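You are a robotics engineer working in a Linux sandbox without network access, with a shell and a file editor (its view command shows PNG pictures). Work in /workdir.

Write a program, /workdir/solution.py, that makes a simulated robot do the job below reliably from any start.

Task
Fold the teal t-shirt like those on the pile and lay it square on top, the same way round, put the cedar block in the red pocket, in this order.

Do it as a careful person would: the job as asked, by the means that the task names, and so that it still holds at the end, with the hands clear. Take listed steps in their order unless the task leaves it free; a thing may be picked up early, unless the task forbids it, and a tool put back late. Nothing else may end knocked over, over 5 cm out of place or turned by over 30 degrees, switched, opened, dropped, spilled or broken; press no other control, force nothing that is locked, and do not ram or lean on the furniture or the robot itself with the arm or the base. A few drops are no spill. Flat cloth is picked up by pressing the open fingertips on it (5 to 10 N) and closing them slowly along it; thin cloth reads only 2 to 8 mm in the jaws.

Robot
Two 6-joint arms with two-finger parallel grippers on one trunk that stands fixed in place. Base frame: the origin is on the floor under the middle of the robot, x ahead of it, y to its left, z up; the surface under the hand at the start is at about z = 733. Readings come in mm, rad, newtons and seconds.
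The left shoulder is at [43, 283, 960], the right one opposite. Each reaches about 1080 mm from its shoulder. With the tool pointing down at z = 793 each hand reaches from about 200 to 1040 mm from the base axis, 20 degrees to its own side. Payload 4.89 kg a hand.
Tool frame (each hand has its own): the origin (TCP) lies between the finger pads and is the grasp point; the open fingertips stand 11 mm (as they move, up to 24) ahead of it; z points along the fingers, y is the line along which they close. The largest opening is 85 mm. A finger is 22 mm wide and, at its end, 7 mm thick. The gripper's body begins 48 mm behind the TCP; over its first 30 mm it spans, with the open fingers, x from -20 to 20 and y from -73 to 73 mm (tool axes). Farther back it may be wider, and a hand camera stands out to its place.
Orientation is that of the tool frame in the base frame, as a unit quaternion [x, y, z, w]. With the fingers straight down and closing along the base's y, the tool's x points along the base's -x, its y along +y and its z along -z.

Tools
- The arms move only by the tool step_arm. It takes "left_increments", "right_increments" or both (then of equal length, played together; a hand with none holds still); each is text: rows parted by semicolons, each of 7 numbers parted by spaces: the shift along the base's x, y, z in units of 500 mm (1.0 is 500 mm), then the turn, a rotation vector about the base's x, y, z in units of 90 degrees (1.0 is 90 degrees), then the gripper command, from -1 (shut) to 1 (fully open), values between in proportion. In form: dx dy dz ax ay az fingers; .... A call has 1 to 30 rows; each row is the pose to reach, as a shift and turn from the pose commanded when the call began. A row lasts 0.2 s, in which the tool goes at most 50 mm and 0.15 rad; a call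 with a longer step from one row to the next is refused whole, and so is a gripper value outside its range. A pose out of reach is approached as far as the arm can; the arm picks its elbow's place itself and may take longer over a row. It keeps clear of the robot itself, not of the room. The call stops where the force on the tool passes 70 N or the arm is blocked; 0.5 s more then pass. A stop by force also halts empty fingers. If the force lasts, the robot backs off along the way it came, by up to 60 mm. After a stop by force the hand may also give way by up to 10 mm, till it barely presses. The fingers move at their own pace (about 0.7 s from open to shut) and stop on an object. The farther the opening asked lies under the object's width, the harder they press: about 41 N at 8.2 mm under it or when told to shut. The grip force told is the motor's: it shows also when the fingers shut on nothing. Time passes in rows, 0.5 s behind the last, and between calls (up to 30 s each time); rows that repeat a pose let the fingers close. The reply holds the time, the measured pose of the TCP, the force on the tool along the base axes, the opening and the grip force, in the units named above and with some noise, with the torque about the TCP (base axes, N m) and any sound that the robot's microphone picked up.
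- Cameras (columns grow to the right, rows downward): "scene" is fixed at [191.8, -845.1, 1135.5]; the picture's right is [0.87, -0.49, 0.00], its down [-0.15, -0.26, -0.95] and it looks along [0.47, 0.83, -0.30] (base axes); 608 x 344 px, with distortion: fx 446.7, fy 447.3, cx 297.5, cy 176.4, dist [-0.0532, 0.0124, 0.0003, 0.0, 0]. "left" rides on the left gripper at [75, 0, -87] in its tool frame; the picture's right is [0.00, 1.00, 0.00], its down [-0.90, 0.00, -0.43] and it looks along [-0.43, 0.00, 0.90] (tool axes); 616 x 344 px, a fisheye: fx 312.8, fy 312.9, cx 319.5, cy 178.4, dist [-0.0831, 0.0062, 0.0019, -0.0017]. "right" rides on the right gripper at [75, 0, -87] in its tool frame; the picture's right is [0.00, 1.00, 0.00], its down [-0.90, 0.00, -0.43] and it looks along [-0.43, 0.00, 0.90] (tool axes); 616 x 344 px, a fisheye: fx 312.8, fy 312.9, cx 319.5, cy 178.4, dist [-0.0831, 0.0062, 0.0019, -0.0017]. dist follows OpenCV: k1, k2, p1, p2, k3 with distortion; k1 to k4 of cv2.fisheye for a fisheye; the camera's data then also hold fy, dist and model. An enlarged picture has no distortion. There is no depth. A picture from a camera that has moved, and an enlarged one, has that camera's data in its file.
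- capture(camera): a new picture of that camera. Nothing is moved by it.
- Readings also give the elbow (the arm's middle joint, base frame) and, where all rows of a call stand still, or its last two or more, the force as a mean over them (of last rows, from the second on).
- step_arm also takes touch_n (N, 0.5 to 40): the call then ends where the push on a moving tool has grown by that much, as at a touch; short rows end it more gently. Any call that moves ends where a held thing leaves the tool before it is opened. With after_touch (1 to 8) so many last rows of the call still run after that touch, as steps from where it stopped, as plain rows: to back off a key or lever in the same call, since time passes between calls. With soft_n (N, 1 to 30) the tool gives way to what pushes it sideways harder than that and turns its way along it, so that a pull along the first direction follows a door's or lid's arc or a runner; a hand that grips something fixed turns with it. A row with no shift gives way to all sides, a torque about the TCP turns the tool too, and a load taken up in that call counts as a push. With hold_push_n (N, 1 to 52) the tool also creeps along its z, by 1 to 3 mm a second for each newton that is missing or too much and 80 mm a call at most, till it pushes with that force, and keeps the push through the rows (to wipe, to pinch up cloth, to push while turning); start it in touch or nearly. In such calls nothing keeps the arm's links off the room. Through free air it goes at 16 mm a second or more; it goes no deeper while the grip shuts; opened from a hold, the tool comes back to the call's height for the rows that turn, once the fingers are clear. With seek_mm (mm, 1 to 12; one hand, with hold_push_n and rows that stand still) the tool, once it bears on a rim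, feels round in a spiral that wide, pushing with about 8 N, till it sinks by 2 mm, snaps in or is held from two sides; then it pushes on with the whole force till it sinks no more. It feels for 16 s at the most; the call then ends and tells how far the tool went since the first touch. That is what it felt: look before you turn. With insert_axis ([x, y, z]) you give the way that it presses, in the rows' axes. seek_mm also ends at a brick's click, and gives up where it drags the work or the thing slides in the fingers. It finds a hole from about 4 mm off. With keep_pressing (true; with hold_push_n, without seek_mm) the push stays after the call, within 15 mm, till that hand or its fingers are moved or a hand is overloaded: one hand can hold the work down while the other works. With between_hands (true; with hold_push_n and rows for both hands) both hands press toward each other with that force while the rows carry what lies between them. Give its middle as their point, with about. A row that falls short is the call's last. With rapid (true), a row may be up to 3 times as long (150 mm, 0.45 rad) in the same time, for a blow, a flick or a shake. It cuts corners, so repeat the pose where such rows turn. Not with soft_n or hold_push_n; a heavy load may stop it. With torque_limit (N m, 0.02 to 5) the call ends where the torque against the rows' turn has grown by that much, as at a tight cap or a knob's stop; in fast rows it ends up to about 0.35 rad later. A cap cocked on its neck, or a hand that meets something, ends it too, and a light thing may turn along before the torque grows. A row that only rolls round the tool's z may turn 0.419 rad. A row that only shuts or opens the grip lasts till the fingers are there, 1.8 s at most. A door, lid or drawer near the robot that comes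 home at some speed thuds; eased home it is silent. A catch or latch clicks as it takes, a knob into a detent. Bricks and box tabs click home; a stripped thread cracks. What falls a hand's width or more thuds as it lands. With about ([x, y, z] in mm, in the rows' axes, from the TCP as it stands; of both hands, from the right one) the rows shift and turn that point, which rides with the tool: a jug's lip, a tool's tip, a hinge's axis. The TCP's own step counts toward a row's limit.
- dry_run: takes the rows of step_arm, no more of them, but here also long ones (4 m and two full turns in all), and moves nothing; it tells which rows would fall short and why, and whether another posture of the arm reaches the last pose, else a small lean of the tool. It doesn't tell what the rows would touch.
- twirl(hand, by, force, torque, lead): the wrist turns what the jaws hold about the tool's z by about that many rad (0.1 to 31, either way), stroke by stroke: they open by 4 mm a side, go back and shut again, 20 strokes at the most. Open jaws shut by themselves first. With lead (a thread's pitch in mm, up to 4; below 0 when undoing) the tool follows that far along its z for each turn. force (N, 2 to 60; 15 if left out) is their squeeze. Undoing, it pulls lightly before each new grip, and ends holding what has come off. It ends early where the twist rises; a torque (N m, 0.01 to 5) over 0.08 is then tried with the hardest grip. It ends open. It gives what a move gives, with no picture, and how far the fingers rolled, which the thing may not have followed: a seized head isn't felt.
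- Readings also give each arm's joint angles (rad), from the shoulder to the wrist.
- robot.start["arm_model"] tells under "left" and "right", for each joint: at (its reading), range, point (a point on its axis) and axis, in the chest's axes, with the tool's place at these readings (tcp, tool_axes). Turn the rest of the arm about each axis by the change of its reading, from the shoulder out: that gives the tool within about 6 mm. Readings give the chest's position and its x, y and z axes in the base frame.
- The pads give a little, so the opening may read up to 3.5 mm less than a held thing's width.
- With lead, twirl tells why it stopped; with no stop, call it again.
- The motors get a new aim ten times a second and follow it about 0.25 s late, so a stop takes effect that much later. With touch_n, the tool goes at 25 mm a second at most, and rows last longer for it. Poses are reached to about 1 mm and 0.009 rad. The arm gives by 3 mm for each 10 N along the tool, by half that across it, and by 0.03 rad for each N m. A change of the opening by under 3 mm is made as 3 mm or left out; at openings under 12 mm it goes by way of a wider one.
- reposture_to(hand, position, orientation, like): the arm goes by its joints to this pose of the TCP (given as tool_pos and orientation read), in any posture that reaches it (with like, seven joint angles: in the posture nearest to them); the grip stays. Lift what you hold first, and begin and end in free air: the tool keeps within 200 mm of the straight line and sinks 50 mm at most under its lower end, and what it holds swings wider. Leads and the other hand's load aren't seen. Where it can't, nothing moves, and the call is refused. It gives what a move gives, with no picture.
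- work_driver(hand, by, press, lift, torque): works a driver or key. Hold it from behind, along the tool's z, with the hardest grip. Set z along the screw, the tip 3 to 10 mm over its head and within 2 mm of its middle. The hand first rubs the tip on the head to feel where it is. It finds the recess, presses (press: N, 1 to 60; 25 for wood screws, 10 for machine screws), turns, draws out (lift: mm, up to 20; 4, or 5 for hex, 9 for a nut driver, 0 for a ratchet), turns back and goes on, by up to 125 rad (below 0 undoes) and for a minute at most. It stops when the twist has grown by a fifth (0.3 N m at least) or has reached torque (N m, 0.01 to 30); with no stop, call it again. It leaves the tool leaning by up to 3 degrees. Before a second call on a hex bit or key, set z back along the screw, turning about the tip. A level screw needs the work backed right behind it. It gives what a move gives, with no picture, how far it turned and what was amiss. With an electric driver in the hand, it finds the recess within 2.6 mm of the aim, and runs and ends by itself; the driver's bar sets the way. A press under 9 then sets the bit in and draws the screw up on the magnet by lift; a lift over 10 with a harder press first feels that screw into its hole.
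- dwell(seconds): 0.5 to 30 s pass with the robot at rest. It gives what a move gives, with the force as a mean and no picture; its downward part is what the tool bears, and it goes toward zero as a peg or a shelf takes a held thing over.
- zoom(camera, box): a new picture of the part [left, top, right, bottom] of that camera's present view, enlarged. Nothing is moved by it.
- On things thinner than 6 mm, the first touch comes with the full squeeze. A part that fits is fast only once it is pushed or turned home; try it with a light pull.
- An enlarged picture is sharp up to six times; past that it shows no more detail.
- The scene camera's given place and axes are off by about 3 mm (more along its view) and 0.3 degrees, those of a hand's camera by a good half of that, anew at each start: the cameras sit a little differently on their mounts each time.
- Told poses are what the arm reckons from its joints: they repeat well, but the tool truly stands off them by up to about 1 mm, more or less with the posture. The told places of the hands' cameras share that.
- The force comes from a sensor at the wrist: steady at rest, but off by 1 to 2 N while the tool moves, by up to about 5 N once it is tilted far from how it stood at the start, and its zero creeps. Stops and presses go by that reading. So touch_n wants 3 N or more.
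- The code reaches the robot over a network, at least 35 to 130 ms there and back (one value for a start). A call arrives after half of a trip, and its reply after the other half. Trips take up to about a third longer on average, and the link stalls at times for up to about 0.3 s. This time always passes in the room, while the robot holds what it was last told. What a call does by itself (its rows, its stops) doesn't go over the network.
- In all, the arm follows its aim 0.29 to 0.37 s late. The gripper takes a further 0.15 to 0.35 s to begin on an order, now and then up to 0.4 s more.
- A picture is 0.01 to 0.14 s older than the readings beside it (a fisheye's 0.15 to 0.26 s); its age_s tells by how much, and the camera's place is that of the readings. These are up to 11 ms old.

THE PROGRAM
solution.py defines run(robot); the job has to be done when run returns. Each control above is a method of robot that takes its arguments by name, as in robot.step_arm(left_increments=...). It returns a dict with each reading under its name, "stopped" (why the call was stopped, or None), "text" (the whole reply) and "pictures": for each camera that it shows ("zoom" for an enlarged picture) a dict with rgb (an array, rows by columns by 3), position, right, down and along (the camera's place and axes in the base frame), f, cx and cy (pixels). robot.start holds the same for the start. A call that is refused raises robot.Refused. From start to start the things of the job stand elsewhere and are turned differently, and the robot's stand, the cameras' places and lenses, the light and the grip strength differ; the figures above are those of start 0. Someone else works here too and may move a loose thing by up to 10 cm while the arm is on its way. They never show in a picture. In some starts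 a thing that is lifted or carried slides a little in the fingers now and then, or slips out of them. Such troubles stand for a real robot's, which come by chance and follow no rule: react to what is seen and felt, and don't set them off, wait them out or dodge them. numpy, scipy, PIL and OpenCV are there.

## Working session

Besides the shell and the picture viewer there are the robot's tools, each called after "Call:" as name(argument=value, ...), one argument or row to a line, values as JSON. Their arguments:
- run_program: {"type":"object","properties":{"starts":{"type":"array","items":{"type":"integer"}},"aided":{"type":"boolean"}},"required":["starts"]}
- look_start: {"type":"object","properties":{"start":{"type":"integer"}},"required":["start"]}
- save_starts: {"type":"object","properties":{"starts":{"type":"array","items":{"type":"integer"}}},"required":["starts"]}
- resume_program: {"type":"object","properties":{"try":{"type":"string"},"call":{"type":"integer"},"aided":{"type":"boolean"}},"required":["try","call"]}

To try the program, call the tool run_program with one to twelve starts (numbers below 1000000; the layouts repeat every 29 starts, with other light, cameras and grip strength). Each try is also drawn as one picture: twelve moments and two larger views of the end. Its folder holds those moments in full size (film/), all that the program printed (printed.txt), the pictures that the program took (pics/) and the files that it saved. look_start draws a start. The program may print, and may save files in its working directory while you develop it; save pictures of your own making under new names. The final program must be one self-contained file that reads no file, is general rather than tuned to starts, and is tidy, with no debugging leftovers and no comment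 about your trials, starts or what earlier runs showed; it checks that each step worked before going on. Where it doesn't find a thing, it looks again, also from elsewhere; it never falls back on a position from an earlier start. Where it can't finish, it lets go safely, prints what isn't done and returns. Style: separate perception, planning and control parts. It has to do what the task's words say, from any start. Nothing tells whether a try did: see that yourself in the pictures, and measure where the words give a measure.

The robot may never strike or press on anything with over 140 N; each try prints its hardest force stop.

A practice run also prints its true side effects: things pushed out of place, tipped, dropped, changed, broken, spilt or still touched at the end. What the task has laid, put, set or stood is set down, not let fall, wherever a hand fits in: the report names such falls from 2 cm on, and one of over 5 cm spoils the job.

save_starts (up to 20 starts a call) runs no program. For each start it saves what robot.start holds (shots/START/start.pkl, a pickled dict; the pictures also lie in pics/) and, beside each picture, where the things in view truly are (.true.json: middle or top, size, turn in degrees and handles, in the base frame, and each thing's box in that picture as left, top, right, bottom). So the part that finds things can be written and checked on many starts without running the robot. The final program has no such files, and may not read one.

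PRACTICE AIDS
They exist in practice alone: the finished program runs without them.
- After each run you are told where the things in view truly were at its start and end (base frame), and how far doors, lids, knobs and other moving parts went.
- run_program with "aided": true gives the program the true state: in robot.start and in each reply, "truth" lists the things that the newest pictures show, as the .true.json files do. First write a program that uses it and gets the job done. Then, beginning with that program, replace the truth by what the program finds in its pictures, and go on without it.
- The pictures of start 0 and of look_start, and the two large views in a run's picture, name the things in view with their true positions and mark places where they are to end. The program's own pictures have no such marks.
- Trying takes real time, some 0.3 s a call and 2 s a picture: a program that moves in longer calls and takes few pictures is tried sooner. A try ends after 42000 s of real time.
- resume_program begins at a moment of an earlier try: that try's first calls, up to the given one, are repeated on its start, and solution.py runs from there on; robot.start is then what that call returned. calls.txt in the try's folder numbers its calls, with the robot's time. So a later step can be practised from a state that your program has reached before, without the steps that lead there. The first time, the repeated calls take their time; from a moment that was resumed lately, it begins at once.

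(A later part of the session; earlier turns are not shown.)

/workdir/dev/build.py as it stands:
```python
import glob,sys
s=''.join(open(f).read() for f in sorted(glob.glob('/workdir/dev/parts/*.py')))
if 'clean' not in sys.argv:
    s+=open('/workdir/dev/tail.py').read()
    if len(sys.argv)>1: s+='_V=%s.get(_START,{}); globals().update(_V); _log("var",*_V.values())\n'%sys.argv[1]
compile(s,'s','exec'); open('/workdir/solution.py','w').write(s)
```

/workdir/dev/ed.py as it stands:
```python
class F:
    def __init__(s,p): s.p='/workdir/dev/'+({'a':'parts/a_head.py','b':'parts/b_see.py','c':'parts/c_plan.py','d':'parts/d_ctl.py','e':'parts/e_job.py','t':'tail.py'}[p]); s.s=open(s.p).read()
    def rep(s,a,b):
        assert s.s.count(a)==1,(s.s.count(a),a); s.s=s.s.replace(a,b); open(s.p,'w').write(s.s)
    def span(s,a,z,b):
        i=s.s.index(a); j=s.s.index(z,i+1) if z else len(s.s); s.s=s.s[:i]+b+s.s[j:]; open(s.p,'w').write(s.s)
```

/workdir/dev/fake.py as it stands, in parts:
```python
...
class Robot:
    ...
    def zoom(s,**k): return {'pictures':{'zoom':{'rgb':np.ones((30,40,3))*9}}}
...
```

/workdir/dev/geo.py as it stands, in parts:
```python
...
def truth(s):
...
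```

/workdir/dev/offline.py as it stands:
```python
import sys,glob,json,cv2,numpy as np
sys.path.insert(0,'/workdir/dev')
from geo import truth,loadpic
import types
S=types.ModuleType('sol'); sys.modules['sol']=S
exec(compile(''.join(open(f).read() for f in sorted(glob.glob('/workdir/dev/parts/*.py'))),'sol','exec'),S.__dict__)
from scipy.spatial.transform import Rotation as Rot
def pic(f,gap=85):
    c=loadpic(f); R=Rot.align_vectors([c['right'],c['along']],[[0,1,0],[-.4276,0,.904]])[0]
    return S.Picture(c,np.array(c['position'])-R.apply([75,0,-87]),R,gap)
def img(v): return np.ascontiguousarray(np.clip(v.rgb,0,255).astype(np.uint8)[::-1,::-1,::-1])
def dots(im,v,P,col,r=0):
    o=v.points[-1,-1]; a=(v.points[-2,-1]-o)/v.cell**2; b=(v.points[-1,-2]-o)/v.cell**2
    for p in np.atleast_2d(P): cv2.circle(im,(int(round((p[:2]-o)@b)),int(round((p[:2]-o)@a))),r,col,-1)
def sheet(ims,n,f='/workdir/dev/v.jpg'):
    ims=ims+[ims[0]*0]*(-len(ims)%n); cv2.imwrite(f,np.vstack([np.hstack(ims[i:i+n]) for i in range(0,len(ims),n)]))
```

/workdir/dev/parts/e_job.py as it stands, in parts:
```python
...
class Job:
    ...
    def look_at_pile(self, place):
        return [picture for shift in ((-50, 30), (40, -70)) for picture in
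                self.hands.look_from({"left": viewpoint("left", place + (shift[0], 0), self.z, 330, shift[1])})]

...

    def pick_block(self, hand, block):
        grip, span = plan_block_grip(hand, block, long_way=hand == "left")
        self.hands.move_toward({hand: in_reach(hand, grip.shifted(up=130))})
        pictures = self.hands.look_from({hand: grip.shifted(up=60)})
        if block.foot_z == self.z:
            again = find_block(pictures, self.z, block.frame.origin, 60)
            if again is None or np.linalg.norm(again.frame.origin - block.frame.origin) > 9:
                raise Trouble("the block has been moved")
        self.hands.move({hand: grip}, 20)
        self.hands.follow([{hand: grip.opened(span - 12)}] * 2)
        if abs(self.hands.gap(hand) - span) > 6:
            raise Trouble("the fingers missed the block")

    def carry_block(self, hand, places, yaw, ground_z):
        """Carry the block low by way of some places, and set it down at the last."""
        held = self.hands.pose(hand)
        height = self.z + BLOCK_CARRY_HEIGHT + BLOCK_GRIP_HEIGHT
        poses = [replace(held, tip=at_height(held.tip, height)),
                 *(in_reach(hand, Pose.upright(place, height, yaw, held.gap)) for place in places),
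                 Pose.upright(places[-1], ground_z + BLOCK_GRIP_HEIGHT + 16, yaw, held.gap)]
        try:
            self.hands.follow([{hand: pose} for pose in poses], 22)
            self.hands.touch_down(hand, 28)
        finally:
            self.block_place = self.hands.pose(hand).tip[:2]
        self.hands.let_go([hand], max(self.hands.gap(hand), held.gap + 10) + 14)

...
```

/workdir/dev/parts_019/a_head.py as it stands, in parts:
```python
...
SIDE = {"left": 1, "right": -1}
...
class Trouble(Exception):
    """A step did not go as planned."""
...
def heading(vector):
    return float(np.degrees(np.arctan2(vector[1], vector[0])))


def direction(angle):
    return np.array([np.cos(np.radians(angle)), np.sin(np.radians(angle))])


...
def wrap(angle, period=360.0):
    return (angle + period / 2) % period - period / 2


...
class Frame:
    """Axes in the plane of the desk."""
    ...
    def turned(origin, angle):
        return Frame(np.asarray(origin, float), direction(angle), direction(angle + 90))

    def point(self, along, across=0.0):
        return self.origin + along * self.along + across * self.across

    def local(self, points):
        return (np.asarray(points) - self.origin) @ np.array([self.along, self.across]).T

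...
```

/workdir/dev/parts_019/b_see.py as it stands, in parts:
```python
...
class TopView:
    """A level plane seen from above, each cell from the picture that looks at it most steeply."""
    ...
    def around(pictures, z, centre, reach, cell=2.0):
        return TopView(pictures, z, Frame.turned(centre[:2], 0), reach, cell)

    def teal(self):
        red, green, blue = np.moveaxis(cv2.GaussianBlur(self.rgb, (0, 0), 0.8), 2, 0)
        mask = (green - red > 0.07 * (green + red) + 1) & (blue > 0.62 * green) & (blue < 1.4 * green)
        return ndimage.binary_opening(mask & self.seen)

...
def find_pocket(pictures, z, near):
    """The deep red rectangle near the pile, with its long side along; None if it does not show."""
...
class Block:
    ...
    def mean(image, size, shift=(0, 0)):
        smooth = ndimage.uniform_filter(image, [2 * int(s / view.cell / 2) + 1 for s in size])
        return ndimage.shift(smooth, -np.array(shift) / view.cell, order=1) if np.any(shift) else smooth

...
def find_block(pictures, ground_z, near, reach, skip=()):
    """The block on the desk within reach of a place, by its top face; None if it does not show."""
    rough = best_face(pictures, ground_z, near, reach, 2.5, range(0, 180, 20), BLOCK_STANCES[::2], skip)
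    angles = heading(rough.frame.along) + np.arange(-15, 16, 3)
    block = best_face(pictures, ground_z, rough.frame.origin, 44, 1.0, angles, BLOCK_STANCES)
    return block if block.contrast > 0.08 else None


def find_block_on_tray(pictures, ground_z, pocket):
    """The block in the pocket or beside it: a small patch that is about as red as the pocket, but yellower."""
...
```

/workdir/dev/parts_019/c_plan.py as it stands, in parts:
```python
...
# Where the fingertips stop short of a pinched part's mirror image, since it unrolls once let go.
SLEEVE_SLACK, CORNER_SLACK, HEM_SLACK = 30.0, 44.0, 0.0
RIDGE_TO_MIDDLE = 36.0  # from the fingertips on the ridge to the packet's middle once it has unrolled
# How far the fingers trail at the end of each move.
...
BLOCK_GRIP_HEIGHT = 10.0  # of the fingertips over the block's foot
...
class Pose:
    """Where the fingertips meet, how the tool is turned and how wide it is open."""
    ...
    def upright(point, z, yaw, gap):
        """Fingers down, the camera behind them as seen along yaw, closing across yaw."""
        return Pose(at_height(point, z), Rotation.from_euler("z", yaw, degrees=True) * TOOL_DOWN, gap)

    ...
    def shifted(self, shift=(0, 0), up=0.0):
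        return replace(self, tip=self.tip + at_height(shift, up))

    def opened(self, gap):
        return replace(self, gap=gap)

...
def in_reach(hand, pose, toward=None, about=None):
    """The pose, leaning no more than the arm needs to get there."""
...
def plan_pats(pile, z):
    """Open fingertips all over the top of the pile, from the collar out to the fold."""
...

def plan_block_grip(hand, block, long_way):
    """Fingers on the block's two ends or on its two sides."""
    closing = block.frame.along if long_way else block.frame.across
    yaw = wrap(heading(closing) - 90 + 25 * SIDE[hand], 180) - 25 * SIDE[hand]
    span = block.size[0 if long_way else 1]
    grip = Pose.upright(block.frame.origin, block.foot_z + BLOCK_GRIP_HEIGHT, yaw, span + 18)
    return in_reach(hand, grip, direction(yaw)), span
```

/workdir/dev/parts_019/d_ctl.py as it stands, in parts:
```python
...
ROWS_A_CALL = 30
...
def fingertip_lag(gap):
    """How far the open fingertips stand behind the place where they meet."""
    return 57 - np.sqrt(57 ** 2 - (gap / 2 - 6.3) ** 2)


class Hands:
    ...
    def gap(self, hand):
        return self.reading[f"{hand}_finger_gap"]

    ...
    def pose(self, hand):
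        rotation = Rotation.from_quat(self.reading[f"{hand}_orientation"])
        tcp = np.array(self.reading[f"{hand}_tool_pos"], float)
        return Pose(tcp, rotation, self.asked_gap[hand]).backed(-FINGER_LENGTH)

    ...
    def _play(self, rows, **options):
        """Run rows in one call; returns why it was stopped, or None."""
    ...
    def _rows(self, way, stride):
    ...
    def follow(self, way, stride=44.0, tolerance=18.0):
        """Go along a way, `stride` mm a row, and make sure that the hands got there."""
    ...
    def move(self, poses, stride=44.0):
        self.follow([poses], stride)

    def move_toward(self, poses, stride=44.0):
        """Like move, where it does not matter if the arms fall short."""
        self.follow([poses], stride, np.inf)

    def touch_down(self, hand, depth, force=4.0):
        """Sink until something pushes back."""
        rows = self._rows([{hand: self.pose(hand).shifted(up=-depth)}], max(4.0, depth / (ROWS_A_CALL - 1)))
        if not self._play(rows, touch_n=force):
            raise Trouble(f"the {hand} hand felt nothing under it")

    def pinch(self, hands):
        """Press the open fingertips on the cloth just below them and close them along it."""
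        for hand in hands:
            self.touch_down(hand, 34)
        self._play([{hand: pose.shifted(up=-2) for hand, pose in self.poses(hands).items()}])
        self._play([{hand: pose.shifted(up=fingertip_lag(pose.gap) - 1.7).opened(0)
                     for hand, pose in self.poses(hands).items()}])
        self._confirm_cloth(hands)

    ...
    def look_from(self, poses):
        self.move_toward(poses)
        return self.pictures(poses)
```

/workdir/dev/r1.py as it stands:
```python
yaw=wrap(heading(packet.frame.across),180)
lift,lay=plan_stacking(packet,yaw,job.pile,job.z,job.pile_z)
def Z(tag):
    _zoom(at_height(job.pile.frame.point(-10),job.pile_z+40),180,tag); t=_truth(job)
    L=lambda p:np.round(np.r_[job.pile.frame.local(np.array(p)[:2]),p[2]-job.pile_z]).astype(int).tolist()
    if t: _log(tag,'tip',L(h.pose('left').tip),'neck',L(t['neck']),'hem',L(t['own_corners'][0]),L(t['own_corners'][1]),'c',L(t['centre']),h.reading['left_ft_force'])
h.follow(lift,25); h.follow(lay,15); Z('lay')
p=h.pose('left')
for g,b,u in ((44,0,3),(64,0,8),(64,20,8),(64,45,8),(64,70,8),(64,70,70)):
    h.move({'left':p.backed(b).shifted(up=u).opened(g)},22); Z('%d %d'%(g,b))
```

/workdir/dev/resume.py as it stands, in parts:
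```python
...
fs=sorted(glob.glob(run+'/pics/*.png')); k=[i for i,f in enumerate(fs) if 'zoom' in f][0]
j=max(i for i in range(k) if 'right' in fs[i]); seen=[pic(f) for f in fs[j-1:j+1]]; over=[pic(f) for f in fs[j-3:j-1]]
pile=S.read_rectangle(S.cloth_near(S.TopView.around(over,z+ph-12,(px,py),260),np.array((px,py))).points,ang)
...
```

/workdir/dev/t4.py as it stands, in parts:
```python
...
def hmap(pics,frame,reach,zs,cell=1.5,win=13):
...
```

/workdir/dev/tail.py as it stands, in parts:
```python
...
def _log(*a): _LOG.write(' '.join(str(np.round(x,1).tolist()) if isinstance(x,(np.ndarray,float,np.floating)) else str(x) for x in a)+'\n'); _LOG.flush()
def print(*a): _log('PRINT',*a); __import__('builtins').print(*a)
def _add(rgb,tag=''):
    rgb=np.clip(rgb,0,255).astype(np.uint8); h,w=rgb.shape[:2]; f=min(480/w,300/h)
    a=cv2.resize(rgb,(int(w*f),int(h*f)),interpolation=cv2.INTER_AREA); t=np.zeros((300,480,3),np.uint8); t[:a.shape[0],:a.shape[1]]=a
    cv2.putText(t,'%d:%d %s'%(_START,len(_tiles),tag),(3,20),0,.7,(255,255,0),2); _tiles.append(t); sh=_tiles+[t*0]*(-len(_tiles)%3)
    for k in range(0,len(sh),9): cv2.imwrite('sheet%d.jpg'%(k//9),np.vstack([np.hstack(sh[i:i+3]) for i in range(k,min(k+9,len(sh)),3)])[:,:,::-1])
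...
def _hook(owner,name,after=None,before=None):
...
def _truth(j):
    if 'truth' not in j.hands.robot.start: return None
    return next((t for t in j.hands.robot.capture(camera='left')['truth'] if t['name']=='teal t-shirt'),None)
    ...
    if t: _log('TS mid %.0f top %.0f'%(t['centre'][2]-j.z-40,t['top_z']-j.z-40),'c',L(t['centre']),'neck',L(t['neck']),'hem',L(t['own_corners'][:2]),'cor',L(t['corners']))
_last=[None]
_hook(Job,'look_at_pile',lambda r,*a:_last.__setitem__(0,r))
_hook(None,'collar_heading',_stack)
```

View /workdir/dev/v.jpg

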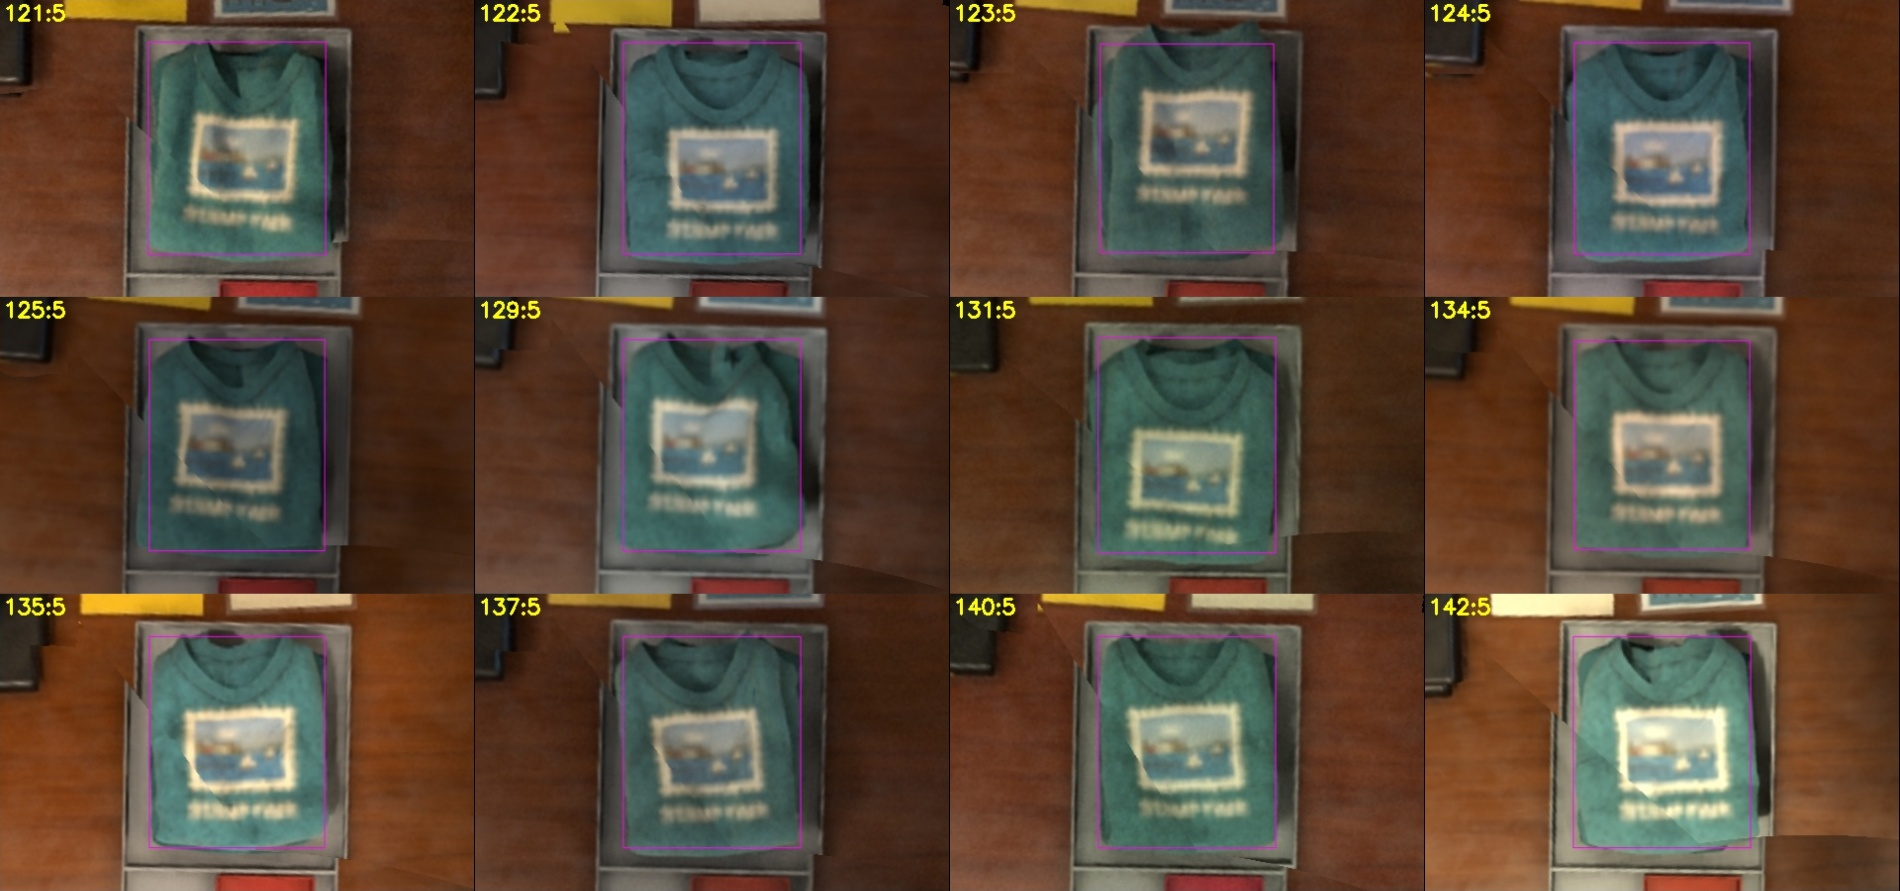

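```bash
cd /workdir/dev; cat > t6.py <<'EOF'
from offline import *
import re
ims=[]
for s,c in ((129,(753,-289)),(121,(679,-335)),(124,(754,-291)),(142,(691,-338))):
    d='/workdir/runs/019_start%d'%s; z=float(re.search(r'survey z (\S+)',open(d+'/log.txt').read())[1])
    P=[p for p in map(pic,sorted(glob.glob(d+'/pics/*_right.png'))) if abs(p.position[2]-z-260)<20]
    ims.append(img(S.TopView.around(P[:1] if s!=129 else P[-2:-1],z+40,c,(90,120),.6)))
for s,c in ((134,(634,479)),(142,(480,370)),(137,(414,483)),(129,(492,384))):
    d='/workdir/runs/019_start%d'%s; z=float(re.search(r'survey z (\S+)',open(d+'/log.txt').read())[1])
    p=[p for p in map(pic,sorted(glob.glob(d+'/pics/*_left.png'))) if abs(p.position[2]-z-260)<8 and abs(p.position[1]-c[1])<15][0]
    v=S.TopView.around([p],z+29,c,(75,100),.5); ims.append(img(v))
    r,g,b=np.moveaxis(np.log(v.rgb+3),2,0)
    ims.append(cv2.cvtColor(np.clip((g-b+.3)*250,0,255).astype(np.uint8)[::-1,::-1],cv2.COLOR_GRAY2BGR))
    print(s,v.rgb[140:160,190:210].mean((0,1)).round(),v.rgb[140:160,255:270].mean((0,1)).round(),S.find_pocket([p],z+12,np.array(c)))
sheet(ims,4)
for s in range(29):
    t=truth(s)
    if 'cedar block' in t and 'shallow basket' in t:
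        b=t['shallow basket']; f=S.Frame.turned(b['centre'][:2],b['yaw']+90); print(s,f.local(t['cedar block']['centre'][:2]).round(),round(S.wrap(t['cedar block']['yaw']-b['yaw']-90,180)),end='; ')
print(b)
EOF
python3 t6.py
```

```text
134 [95. 46. 27.] [109.  46.  31.] Rectangle(frame=Frame(origin=array([635.90924072, 479.99588013]), along=array([-0.04540766,  0.99896854]), across=array([-0.99896854, -0.04540766])), length=108.4334945678711, width=61.30034255981445)
142 [115.  57.  28.] [151.  65.  42.] Rectangle(frame=Frame(origin=array([478.41461182, 368.73178101]), along=array([0.11043145, 0.99388374]), across=array([-0.99388374,  0.11043145])), length=108.0020523071289, width=62.94597625732422)
137 [98. 49. 31.] [91. 40. 31.] Rectangle(frame=Frame(origin=array([414.52761841, 482.57254028]), along=array([-0.04078237,  0.99916805]), across=array([-0.99916805, -0.04078237])), length=107.50232696533203, width=61.05120849609375)
129 [75. 35. 22.] [111.  46.  41.] Rectangle(frame=Frame(origin=array([489.01651001, 382.72827148]), along=array([-0.06049507,  0.9981685 ]), across=array([-0.9981685 , -0.06049507])), length=109.85902404785156, width=62.61238098144531)
0 [231.  88.] -12; 1 [231.  80.] 5; 2 [198.  84.] -15; 3 [205. 101.] 0; 4 [231.  88.] 0; 5 [167.  91.] 2; 6 [184.  85.] -8; 7 [186.  84.] 7; 8 [201.  81.] 12; 9 [225.  88.] -28; 10 [173.  89.] 1; 12 [219.  74.] -1; 13 [167.  86.] -3; 14 [170.  88.] 7; 15 [186.  88.] 1; 17 [236. 104.] -3; 18 [174.  84.] -14; 19 [211.  59.] -4; 20 [183.  86.] 26; 21 [217.  93.] -37; 22 [191.  48.] -2; 23 [199.  95.] -5; 24 [220.  84.] -15; 26 [170.  98.] 3; 27 [211.  84.] -7; 28 [219.  87.] 12; {'name': 'shallow basket', 'centre': [572.0, -342.0, 759.0], 'size': [234.0, 260.0, 50.0], 'yaw': -86.0, 'tilt': 0, 'foot_top_z': [734.0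, 784.0], 'box': [50, -61, 269, 172]}
```

View /workdir/dev/v.jpg

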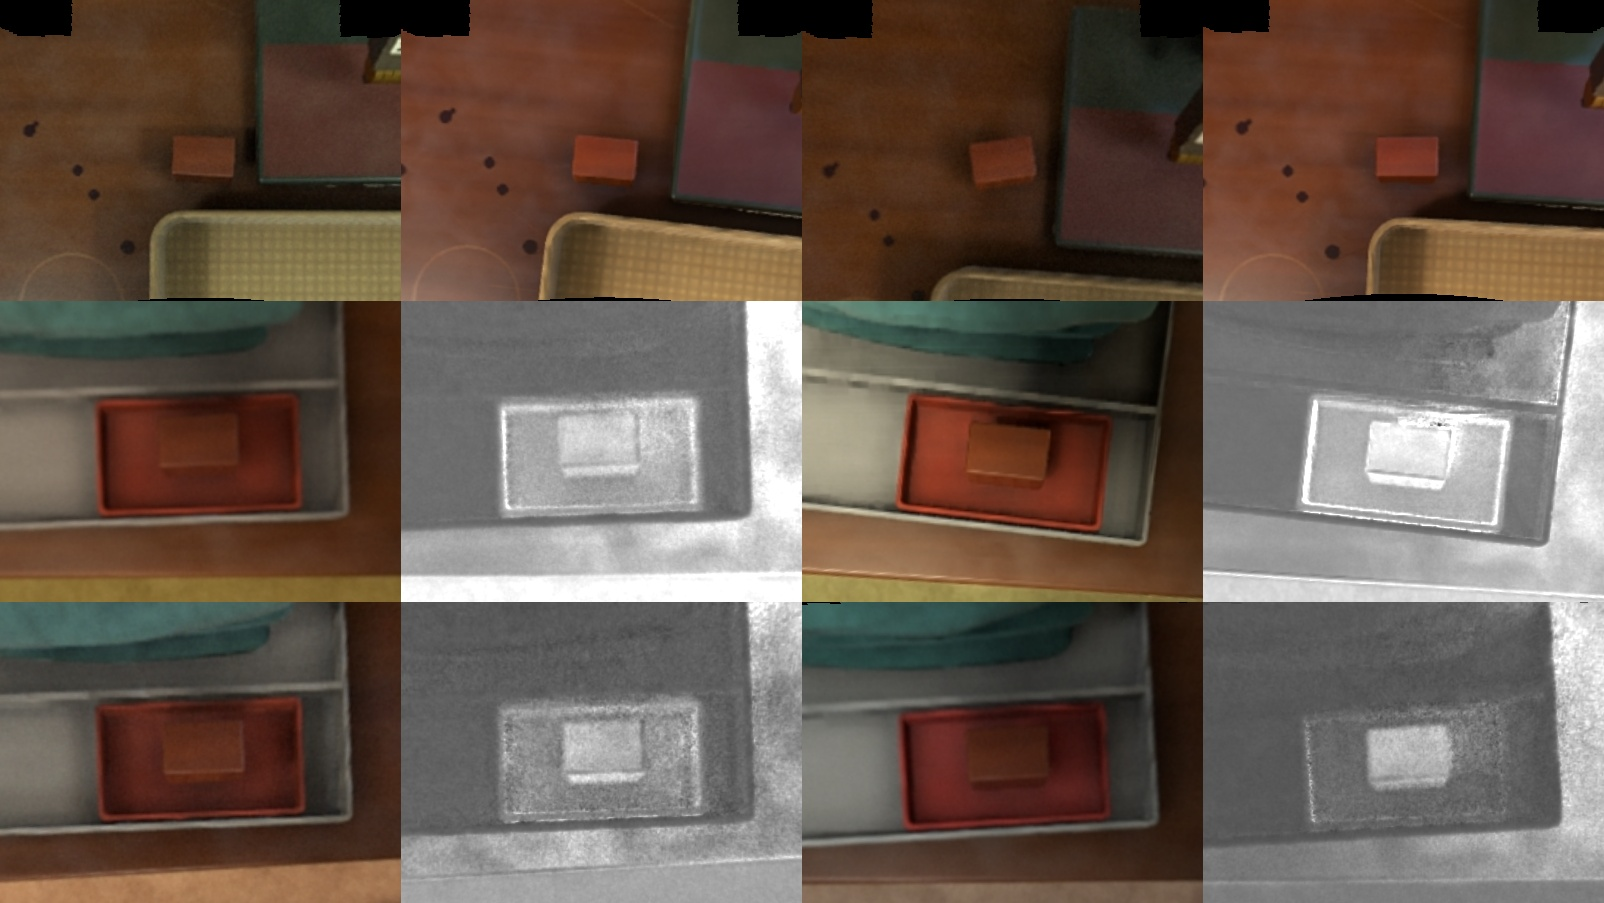

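```bash
cd /workdir/dev; python3 - <<'EOF'
from ed import F
f=F('b')
f.rep("""    yellow = green - blue - np.percentile((green - blue)[inside], 35)
""","""    hue = 2 * green - red - blue
    yellow = (hue - np.percentile(hue[inside], 35)) * reddish
""")
f.rep("(0.1, 0.14, 0.18, 0.24, 0.3)","(0.1, 0.15, 0.2, 0.27, 0.35)")
f.rep("binary_opening(reddish & (yellow > level), iterations=5)","binary_opening(yellow > level, iterations=5)")
EOF
cat > t6.py <<'EOF'
from offline import *
import re
for d in sorted(glob.glob('/workdir/runs/0'+sys.argv[1]+'_*')):
    log=open(d+'/log.txt').read()
    if 'block [' not in log: continue
    z=float(re.search(r'survey z (\S+)',log)[1]); s=int(re.findall(r'start(\d+)',d)[0]); n=re.search(r'pile \S+ \[(.*?), (.*?)\]',log); c=np.array([float(n[1])-165,float(n[2])-35])
    fs=sorted(glob.glob(d+'/pics/*left.png')); print(s,end=' '); k=max(i for i,f in enumerate(fs) if f<sorted(glob.glob(d+'/pics/*zoom.png'))[-1])
    for f in fs[k+2:k+9]:
        p=pic(f); pk=np.linalg.norm(p.position[:2]+(55,0)-c)<90 and S.find_pocket([p],z+12,c)
        if pk:
            b=S.find_block_on_tray([p],z+5,pk)
            print('h%d'%(p.position[2]-z),*([*pk.frame.local(b.frame.origin).round().astype(int),b.size[0],round(float(b.contrast),2)] if b else '-'),end=' | ')
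    print()
EOF
python3 t6.py '1[3459]'
```

```text
29 
30 
32 
41 
46 
62 h349 - | 
75 h348 - | 
80 h348 - | 
103 h349 - | h259 0 -2 40 0.43 | 
107 h349 - | h260 0 0 40 0.75 | 
109 h349 - | h258 1 -1 40 0.47 | 
112 h349 -88 32 40 0.77 | h260 -87 33 40 0.78 | 
115 h349 - | h259 -1 -2 40 0.28 | 
89 h349 - | h259 -1 -1 40 0.39 | 
97 h349 - | h259 1 -1 40 0.34 | 
99 h349 - | h259 -2 -2 40 0.3 | 
121 h349 - | h260 -3 0 40 0.9 | 
122 h349 - | h259 -2 -1 40 0.63 | 
123 h349 - | h259 -2 -1 40 0.64 | 
124 h349 - | h260 -1 -1 40 0.6 | 
125 h349 - | h259 3 -3 40 0.56 | 
129 h350 - | h259 -1 -2 40 0.43 | 
131 h349 - | h259 -1 -1 40 0.54 | 
134 h349 - | h259 1 -2 40 0.21 | h309 1 -2 40 0.19 | h259 1 -2 40 0.2 | 
135 h349 - | h259 -1 -1 40 0.54 | 
137 h349 - | h260 -1 0 40 0.23 | 
140 h349 - | h259 -1 -1 40 0.67 | 
142 h348 - | h260 -2 0 40 0.31 | h309 -2 0 40 0.29 | h258 -2 -1 40 0.31 | 
```

```bash
cd /workdir/dev; python3 - <<'EOF'
from ed import F
f=F('b')
f.rep("reddish = (red - green > 0.4) & (red > np.median(red[inside]) - 0.6)","reddish = (red - green > 0.55 * np.median((red - green)[inside])) & (red > np.median(red[inside]) - 0.6)")
f.rep("""    return max(found, key=lambda block: block.contrast, default=None)""","""    return min(found, key=lambda block: np.linalg.norm(block.frame.origin - pocket.frame.origin), default=None)""")
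EOF
python3 t6.py '1[59]' | tr '\n' ' ' | sed 's/h3[45][0-9] - |//g'
cat > t7.py <<'EOF'
from offline import *
import re
ims=[]
for s in (121,123,131,140):
    d='/workdir/runs/019_start%d'%s; log=open(d+'/log.txt').read(); z,ph,px,py,ang,L,W=map(float,re.findall(r'-?\d+\.?\d*',re.search(r'survey z.*',log)[0]))
    fr=S.Frame.turned((px,py),ang); fs=sorted(glob.glob(d+'/pics/*_left.png')); t=truth(s%29)['folded teal t-shirt']
    print(s,L,W,round(S.wrap(ang-truth(s%29)['keeping tray']['yaw']-90),1),fr.local(t['centre'][:2]).round(),fr.local(np.array(t['corners'])[:,:2]).round().tolist())
    k=max(i for i,f in enumerate(fs) if f<sorted(glob.glob(d+'/pics/*zoom.png'))[-1])
    for f,zz in ((fs[3],z+38),(fs[k-1],z+52)):
        v=S.TopView([pic(f)],zz,fr,(140,120),.6); im=img(v); dots(im,v,np.array(t['corners']),(0,255,255),3); dots(im,v,np.array(t['centre']),(0,0,255),3)
        for a in np.arange(-100,101,4): dots(im,v,np.array([fr.point(L/2,a),fr.point(-L/2,a),fr.point(a,W/2),fr.point(a,-W/2)]),(255,0,255),1)
        ims.append(im)
sheet(ims,4)
EOF
python3 t7.py
```

```text
103  h259 0 0 40 0.41 |  107  h260 0 0 40 0.73 |  109  h258 1 -1 40 0.47 |  112  h260 -1 -1 40 0.41 |  115  h259 -1 -2 40 0.28 |  89  h259 -1 -1 40 0.39 |  97 h349 -87 35 40 0.58 | h259 2 -1 40 0.33 |  99  h259 -2 -2 40 0.3 |  121  h260 -2 1 40 0.85 |  122  h259 -2 0 40 0.59 |  123  h259 -2 -1 40 0.64 |  124  h260 0 0 40 0.55 |  125  h259 3 -2 40 0.56 |  129  h259 0 1 40 0.39 |  131  h259 -1 -1 40 0.53 |  134  h259 1 -2 40 0.21 | h309 1 -1 40 0.19 | h259 1 -2 40 0.2 |  135  h259 -1 -1 40 0.53 |  137  h260 -1 0 40 0.21 |  140  h259 0 -1 40 0.66 |  142  h260 -2 0 40 0.31 | h309 -2 0 40 0.29 | h258 -1 -1 40 0.31 |  121 216.4 180.5 0.6 [9. 1.] [[-104.0, -72.0], [99.0, -92.0], [97.0, 94.0], [-105.0, 68.0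]]
123 213.7 177.5 0.3 [10.  0.] [[-103.0, -73.0], [100.0, -92.0], [97.0, 94.0], [-105.0, 67.0]]
131 217.8 181.8 0.5 [ 6. -1.] [[-108.0, -74.0], [96.0, -94.0], [94.0, 92.0], [-108.0, 67.0]]
140 215.4 181.7 1.2 [ 6. -3.] [[-108.0, -74.0], [95.0, -96.0], [95.0, 89.0], [-108.0, 65.0]]
```

View /workdir/dev/v.jpg

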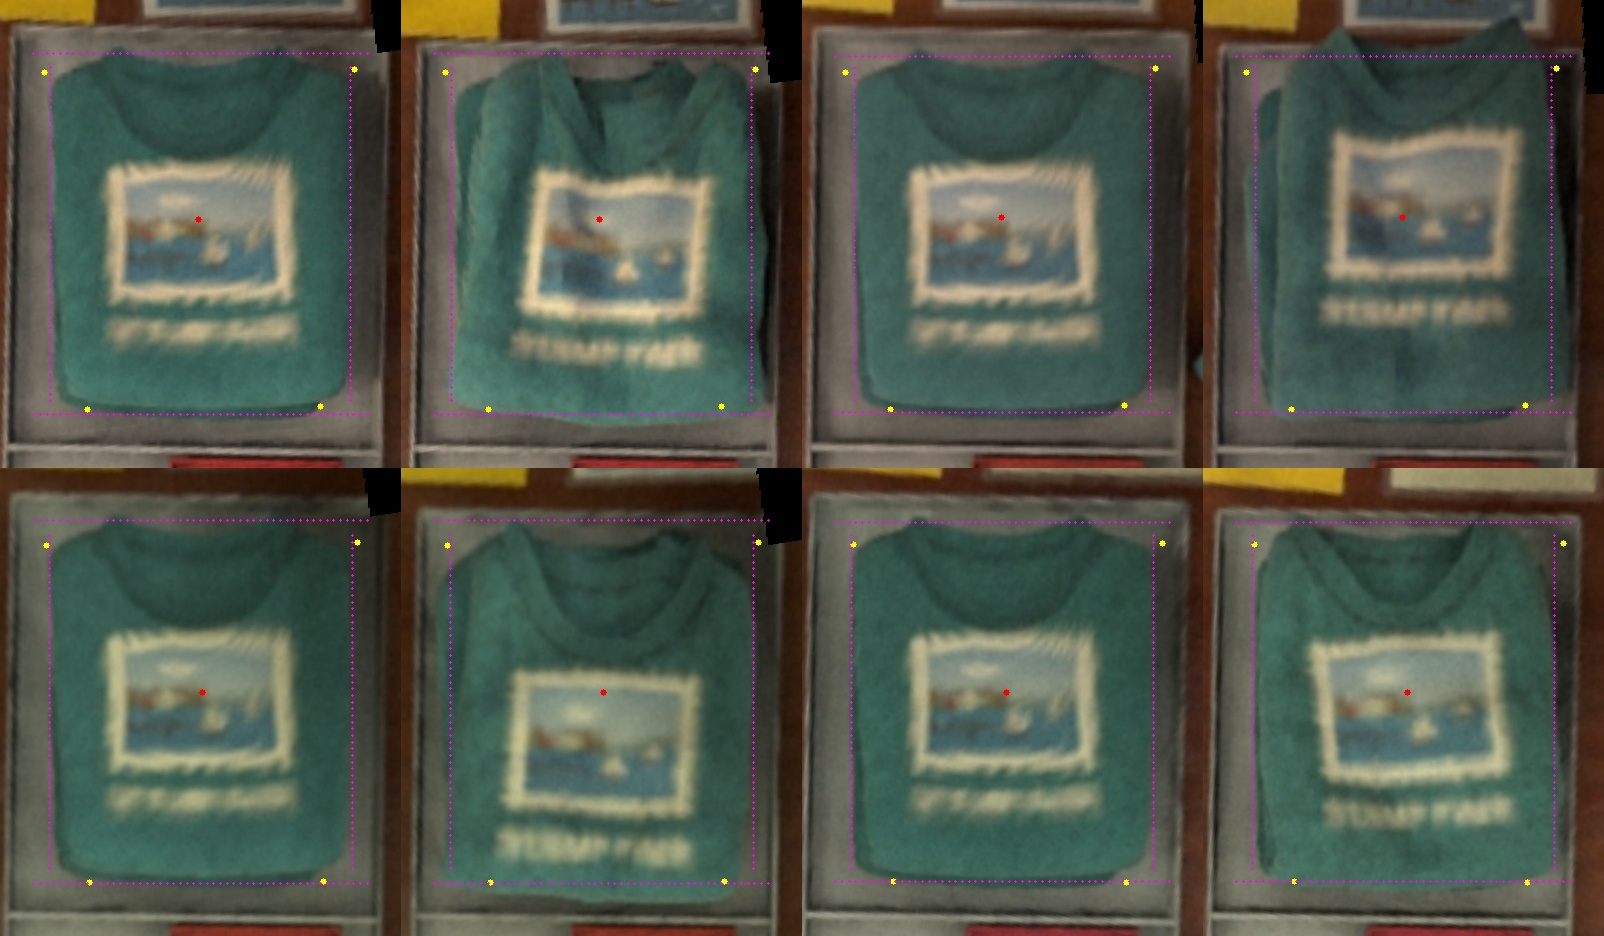

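```bash
cd /workdir/dev; cat t4.py; cat > t8.py <<'EOF'
# stereo height maps of the final stacks of a batch (0..50 mm over desk+30)
from t4 import *
ims=[]
for n,d in enumerate(sorted(glob.glob('/workdir/runs/%s_*'%sys.argv[1]))):
    log=open(d+'/log.txt').read()
    if 'stack dz' not in log: continue
    z,ph,px,py,ang,L,W=map(float,re.findall(r'-?\d+\.?\d*',re.search(r'survey z.*',log)[0]))
    fr=S.Frame.turned((px,py),ang); fs=sorted(glob.glob(d+'/pics/*_left.png'))
    k=max(i for i,f in enumerate(fs) if f<sorted(glob.glob(d+'/pics/*zoom.png'))[-1])
    for P in ([fs[3:5]] if n==0 else [])+[fs[k-1:k+1]]:
        P=[pic(f) for f in P]; h=hmap(P,fr,(135,120),z+np.arange(20,90,1.))-z
        m=ndimage.binary_erosion(ndimage.binary_fill_holes(S.TopView(P,z+50,fr,(135,120),1.5).teal()),iterations=4)
        ims.append(cv2.resize(cv2.applyColorMap(np.uint8(np.clip((h-30)*m/50,0,1)*255)[::-1,::-1],cv2.COLORMAP_TURBO),None,fx=1.6,fy=1.6)); print(d[-3:],np.percentile(h[m],[5,50,95]).round(),end=' ')
sheet(ims,7)
EOF
python3 t8.py 019
```

```text
from offline import *
from scipy import ndimage
import re
def hmap(pics,frame,reach,zs,cell=1.5,win=13):
    cost=[]
    for z in zs:
        g=[]
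        for p in pics:
            v=S.TopView([p],z,frame,reach,cell); a=np.log(v.rgb.sum(2)+10); a=cv2.GaussianBlur(a,(0,0),.8)-cv2.GaussianBlur(a,(0,0),4)
            g.append(a/np.sqrt(cv2.GaussianBlur(a*a,(0,0),3)+1e-5)*v.seen)
        c=sum(g[i]*g[j] for i in range(len(g)) for j in range(i))
        cost.append(cv2.GaussianBlur(c,(0,0),win/3))
    return np.array(zs)[np.argmax(ndimage.gaussian_filter1d(np.array(cost),1,axis=0),0)]
if __name__=='__main__':
  ims=[];r2=[]
  for s in (29,30,32,41,46):
    d=f'/workdir/runs/013_start{s}'; l=[x for x in open(d+'/log.txt') if x.startswith('survey')][0]; n=[float(x) for x in re.findall(r'-?\d+\.\d',l)]
    fs=sorted(glob.glob(d+'/pics/*.png')); k=[i for i,f in enumerate(fs) if 'zoom' in f][-1]; fr=S.Frame.turned(n[2:4],n[4])
    for ff,z0,o in ((fs[7:9],n[0]+22,ims),(fs[k-2:k],n[0]+42,r2)):
        h=hmap([pic(f) for f in ff],fr,(135,120),z0+np.arange(-10,56,1.5))-z0
        o.append(cv2.resize(cv2.applyColorMap(np.uint8(np.clip(h/50,0,1)*255)[::-1,::-1],cv2.COLORMAP_TURBO),None,fx=2,fy=2))
        print(s,np.percentile(h[30:-40,30:-30],[5,25,50,75,95]))
  sheet(ims+r2,5)
121 [27. 38. 46.] 121 [34. 63. 73.] 122 [45. 57. 66.] 123 [48. 59. 70.] 124 [48. 62. 71.] 125 [21. 62. 72.] 129 [48. 65. 84.] 131 [51. 62. 85.] 134 [45. 54. 67.] 135 [51. 60. 74.] 137 [42. 58. 69.] 140 [47. 65. 74.] 142 [50. 63. 73.] 
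```

View /workdir/dev/v.jpg

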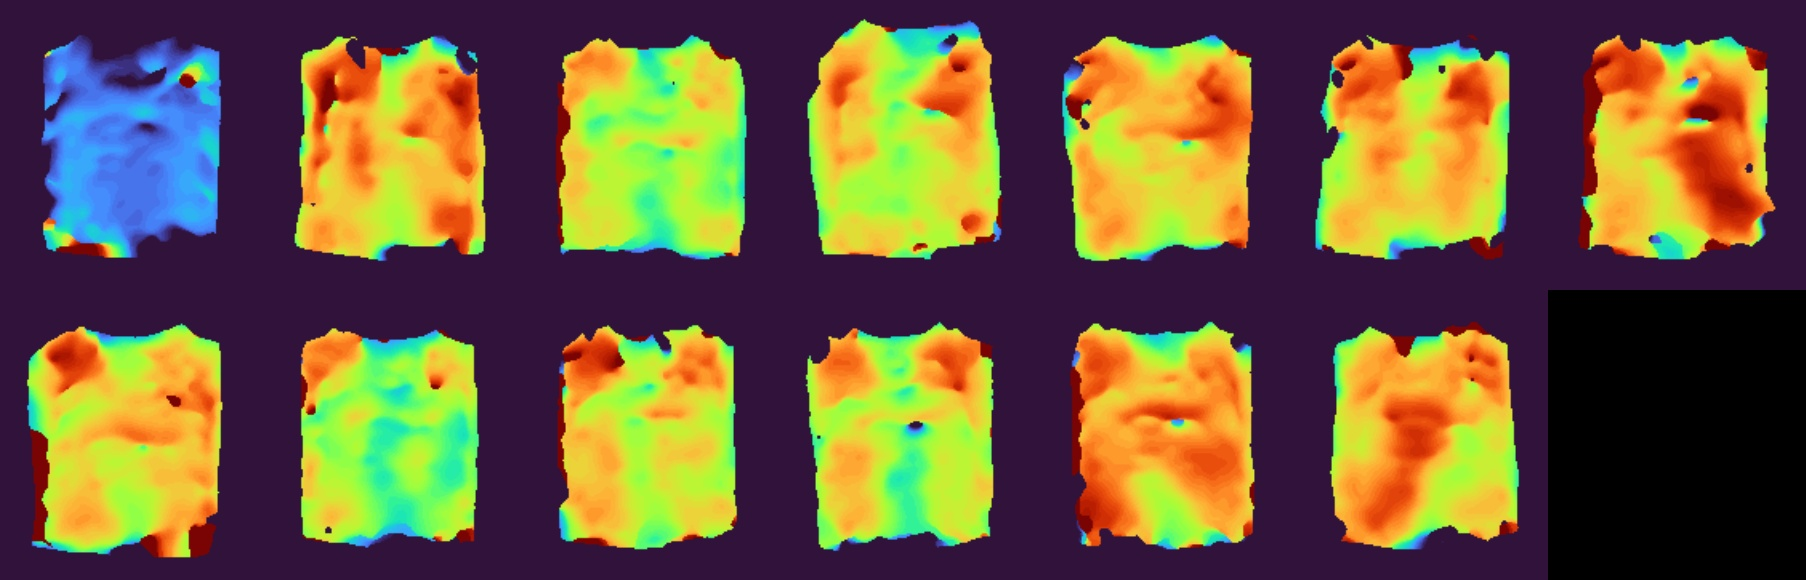

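```bash
cd /workdir/dev; python3 - <<'EOF'
from ed import F
f=F('c')
f.span("def plan_block_grip",None,'''def plan_block_grip(hand, block, long_way):
    """Fingers on the block's two ends or on its two sides, open no wider than need be."""
    closing = block.frame.along if long_way else block.frame.across
    yaw = wrap(heading(closing) - 90 + 25 * SIDE[hand], 180) - 25 * SIDE[hand]
    span = block.size[0 if long_way else 1]
    grip = Pose.upright(block.frame.origin + (2, 0), block.foot_z + BLOCK_GRIP_HEIGHT, yaw, span + 14)
    return in_reach(hand, grip, direction(yaw)), span


''')
f.rep("RIDGE_TO_MIDDLE = 36.0","RIDGE_TO_MIDDLE = 30.0")
f.rep("30.0, 44.0, 0.0","36.0, 44.0, 0.0")
f=F('d')
f.span("    def touch_down","    def pinch",'''    def sink(self, hand, depth, force=4.0):
        """Go down gently, and stop where something pushes back; tells whether it did."""
        rows = self._rows([{hand: self.pose(hand).shifted(up=-depth)}], max(4.0, depth / (ROWS_A_CALL - 1)))
        return bool(self._play(rows, touch_n=force))

    def touch_down(self, hand, depth):
        if not self.sink(hand, depth):
            raise Trouble(f"the {hand} hand felt nothing under it")

''')
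f=F('e')
f.span("    def pick_block","    def carry_block",'''    def pick_block(self, hand, block):
        """The left hand prefers the block's ends, as the pocket has room for fingers there; the right one its sides."""
        for long_way in (hand == "left", hand != "left"):
            grip, span = plan_block_grip(hand, block, long_way)
            self.hands.move_toward({hand: in_reach(hand, grip.shifted(up=130))})
            pictures = self.hands.look_from({hand: grip.shifted(up=60)})
            if block.foot_z == self.z:
                again = find_block(pictures, self.z, block.frame.origin, 60)
                if again is None or np.linalg.norm(again.frame.origin - block.frame.origin) > 9:
                    raise Trouble("the block has been moved")
            self.hands.sink(hand, 60, force=6.0)
            short = self.hands.pose(hand).tip[2] - grip.tip[2]
            if short < 6:
                self.hands.follow([{hand: grip.shifted(up=max(short, 0)).opened(span - 12)}] * 2)
                if abs(self.hands.gap(hand) - span) > 6:
                    raise Trouble("the fingers missed the block")
                return
        raise Trouble("there is no room for the fingers beside the block")

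''')
f=F('t')
f.rep("_last=[None]\n","_hook(Hands,'sink',lambda r,h,hand,d,*a:d==60 and r and _log('TRsink',hand,h.pose(hand).tip[2]-_J[0].z,h.reading[hand+'_ft_force']))\n_last=[None]\n")
EOF
cd ..; sed -n 84,103p runs/019_start121/calls.txt | tr '\n' ';'; grep done runs/019_start121/log.txt | tr '\n' ';'; ls runs/019_start121/pics | grep png | tr '\n' ' '
```

```text
84 125.2 s step_arm;85 126.3 s dwell;86 126.3 s capture;87 128.7 s step_arm;88 129.8 s dwell;89 129.8 s capture;90 129.9 s zoom;91 132.6 s step_arm;92 133.7 s dwell;93 133.7 s capture;94 135.9 s step_arm;95 138.6 s step_arm;96 143.7 s step_arm;97 145.0 s step_arm;98 151.1 s step_arm;99 156.4 s step_arm;100 158.1 s step_arm;101 160.0 s step_arm;102 163.7 s step_arm;103 170.4 s step_arm;done survey t27 w64;done fold_first_side t60 w633;done inspect_shirt t65 w640;done fold_second_side t90 w928;done inspect_shirt t95 w934;done fold_hem_up t118 w1284;done inspect_shirt t121 w1290;done lay_on_pile t160 w2365;done smooth_stack t191 w2864;done move_block_on t223 w2898;done move_block_on t251 w2929;done pocket_block t256 w2934;000_left.png 000_right.png 000_scene.png 003_left.png 004_right.png 008_left.png 009_right.png 018_left.png 021_left.png 025_left.png 026_right.png 029_left.png 030_right.png 034_left.png 035_right.png 053_left.png 054_right.png 055_left.png 059_left.png 060_right.png 076_left.png 077_right.png 078_left.png 082_left.png 083_right.png 099_left.png 100_right.png 101_left.png 106_left.png 109_left.png 110_zoom.png 114_left.png 134_left.png 137_left.png 138_zoom.png 139_left.png 144_right.png 147_right.png 150_right.png 155_right.png 167_left.png 170_left.png 174_left.png 185_left.png 
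```

```bash
cd /workdir; sed -i 's/over=\[pic(f) for f in fs\[j-3:j-1\]\]/over=[pic(f) for f in fs[k-2:k]]/' dev/resume.py
cat > dev/r0.py <<'EOF'
def Z(tag):
    P=job.look_at_pile(job.pile.frame.origin); v=TopView(P,job.pile_z+14,job.pile.frame,(150,240),1.); im=np.ascontiguousarray(v.rgb[::-1,::-1]); cv2.rectangle(im,(150,42),(330,258),(255,0,255),1); _add(im,tag)
    t=_truth(job); L=lambda p:np.round(job.pile.frame.local(np.array(p)[...,:2])).astype(int).tolist()
    _log(tag,'mid %.0f top %.0f'%(t['centre'][2]-job.z-40,t['top_z']-job.z-40),'c',L(t['centre']),'neck',L(t['neck']),'hem',L(t['own_corners'][:2]),'cor',L(t['corners']))
yaw=heading(job.pile.frame.along)
def at(a,c,hh,g): return {'left':Pose.upright(job.pile.frame.point(a,c),job.pile_z+hh-fingertip_lag(g),yaw,g)}
EOF
(cat dev/r0.py; cat <<'EOF'
Z('raw')
for a in (-85,-50,-15,20,50,78):
    h.follow([at(a,0,60,20),at(a,0,10,20),at(a,0,10,20)],25); f=h.reading['left_ft_force'][2]
    h.follow([at(a,0,10,g) for g in (40,55,70,85)],25); _log(a,f,h.reading['left_ft_force'][2]); h.follow([at(a,0,60,85)])
Z('spread')
pats=plan_pats(job.pile,job.pile_z+42); h.move({"left": pats[0].shifted(up=40)})
h.follow([{"left": pat.shifted(up=-depth)} for pat in pats for depth in (0, 53, 53, 0)], 28)
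Z('pat')
h.follow([at(a,c,hh,85) for a,c in ((84,-24),(84,24),(45,30),(45,-30)) for hh in (55,0,0,55)],28)
Z('shoulder')
EOF
) > dev/r1.py; python3 dev/resume.py 019_start121 dev/r1.py 83
```

```text
def run(robot):
    job=Job(robot); job.z=737.2; job.pile_z=779.2; job.pile=Rectangle(Frame.turned([675.8, 376.8],-6.49),216.7,180.5); packet=Rectangle(Frame.turned([644.5, 113.3],81.25),214.2,195.7); h=job.hands
```

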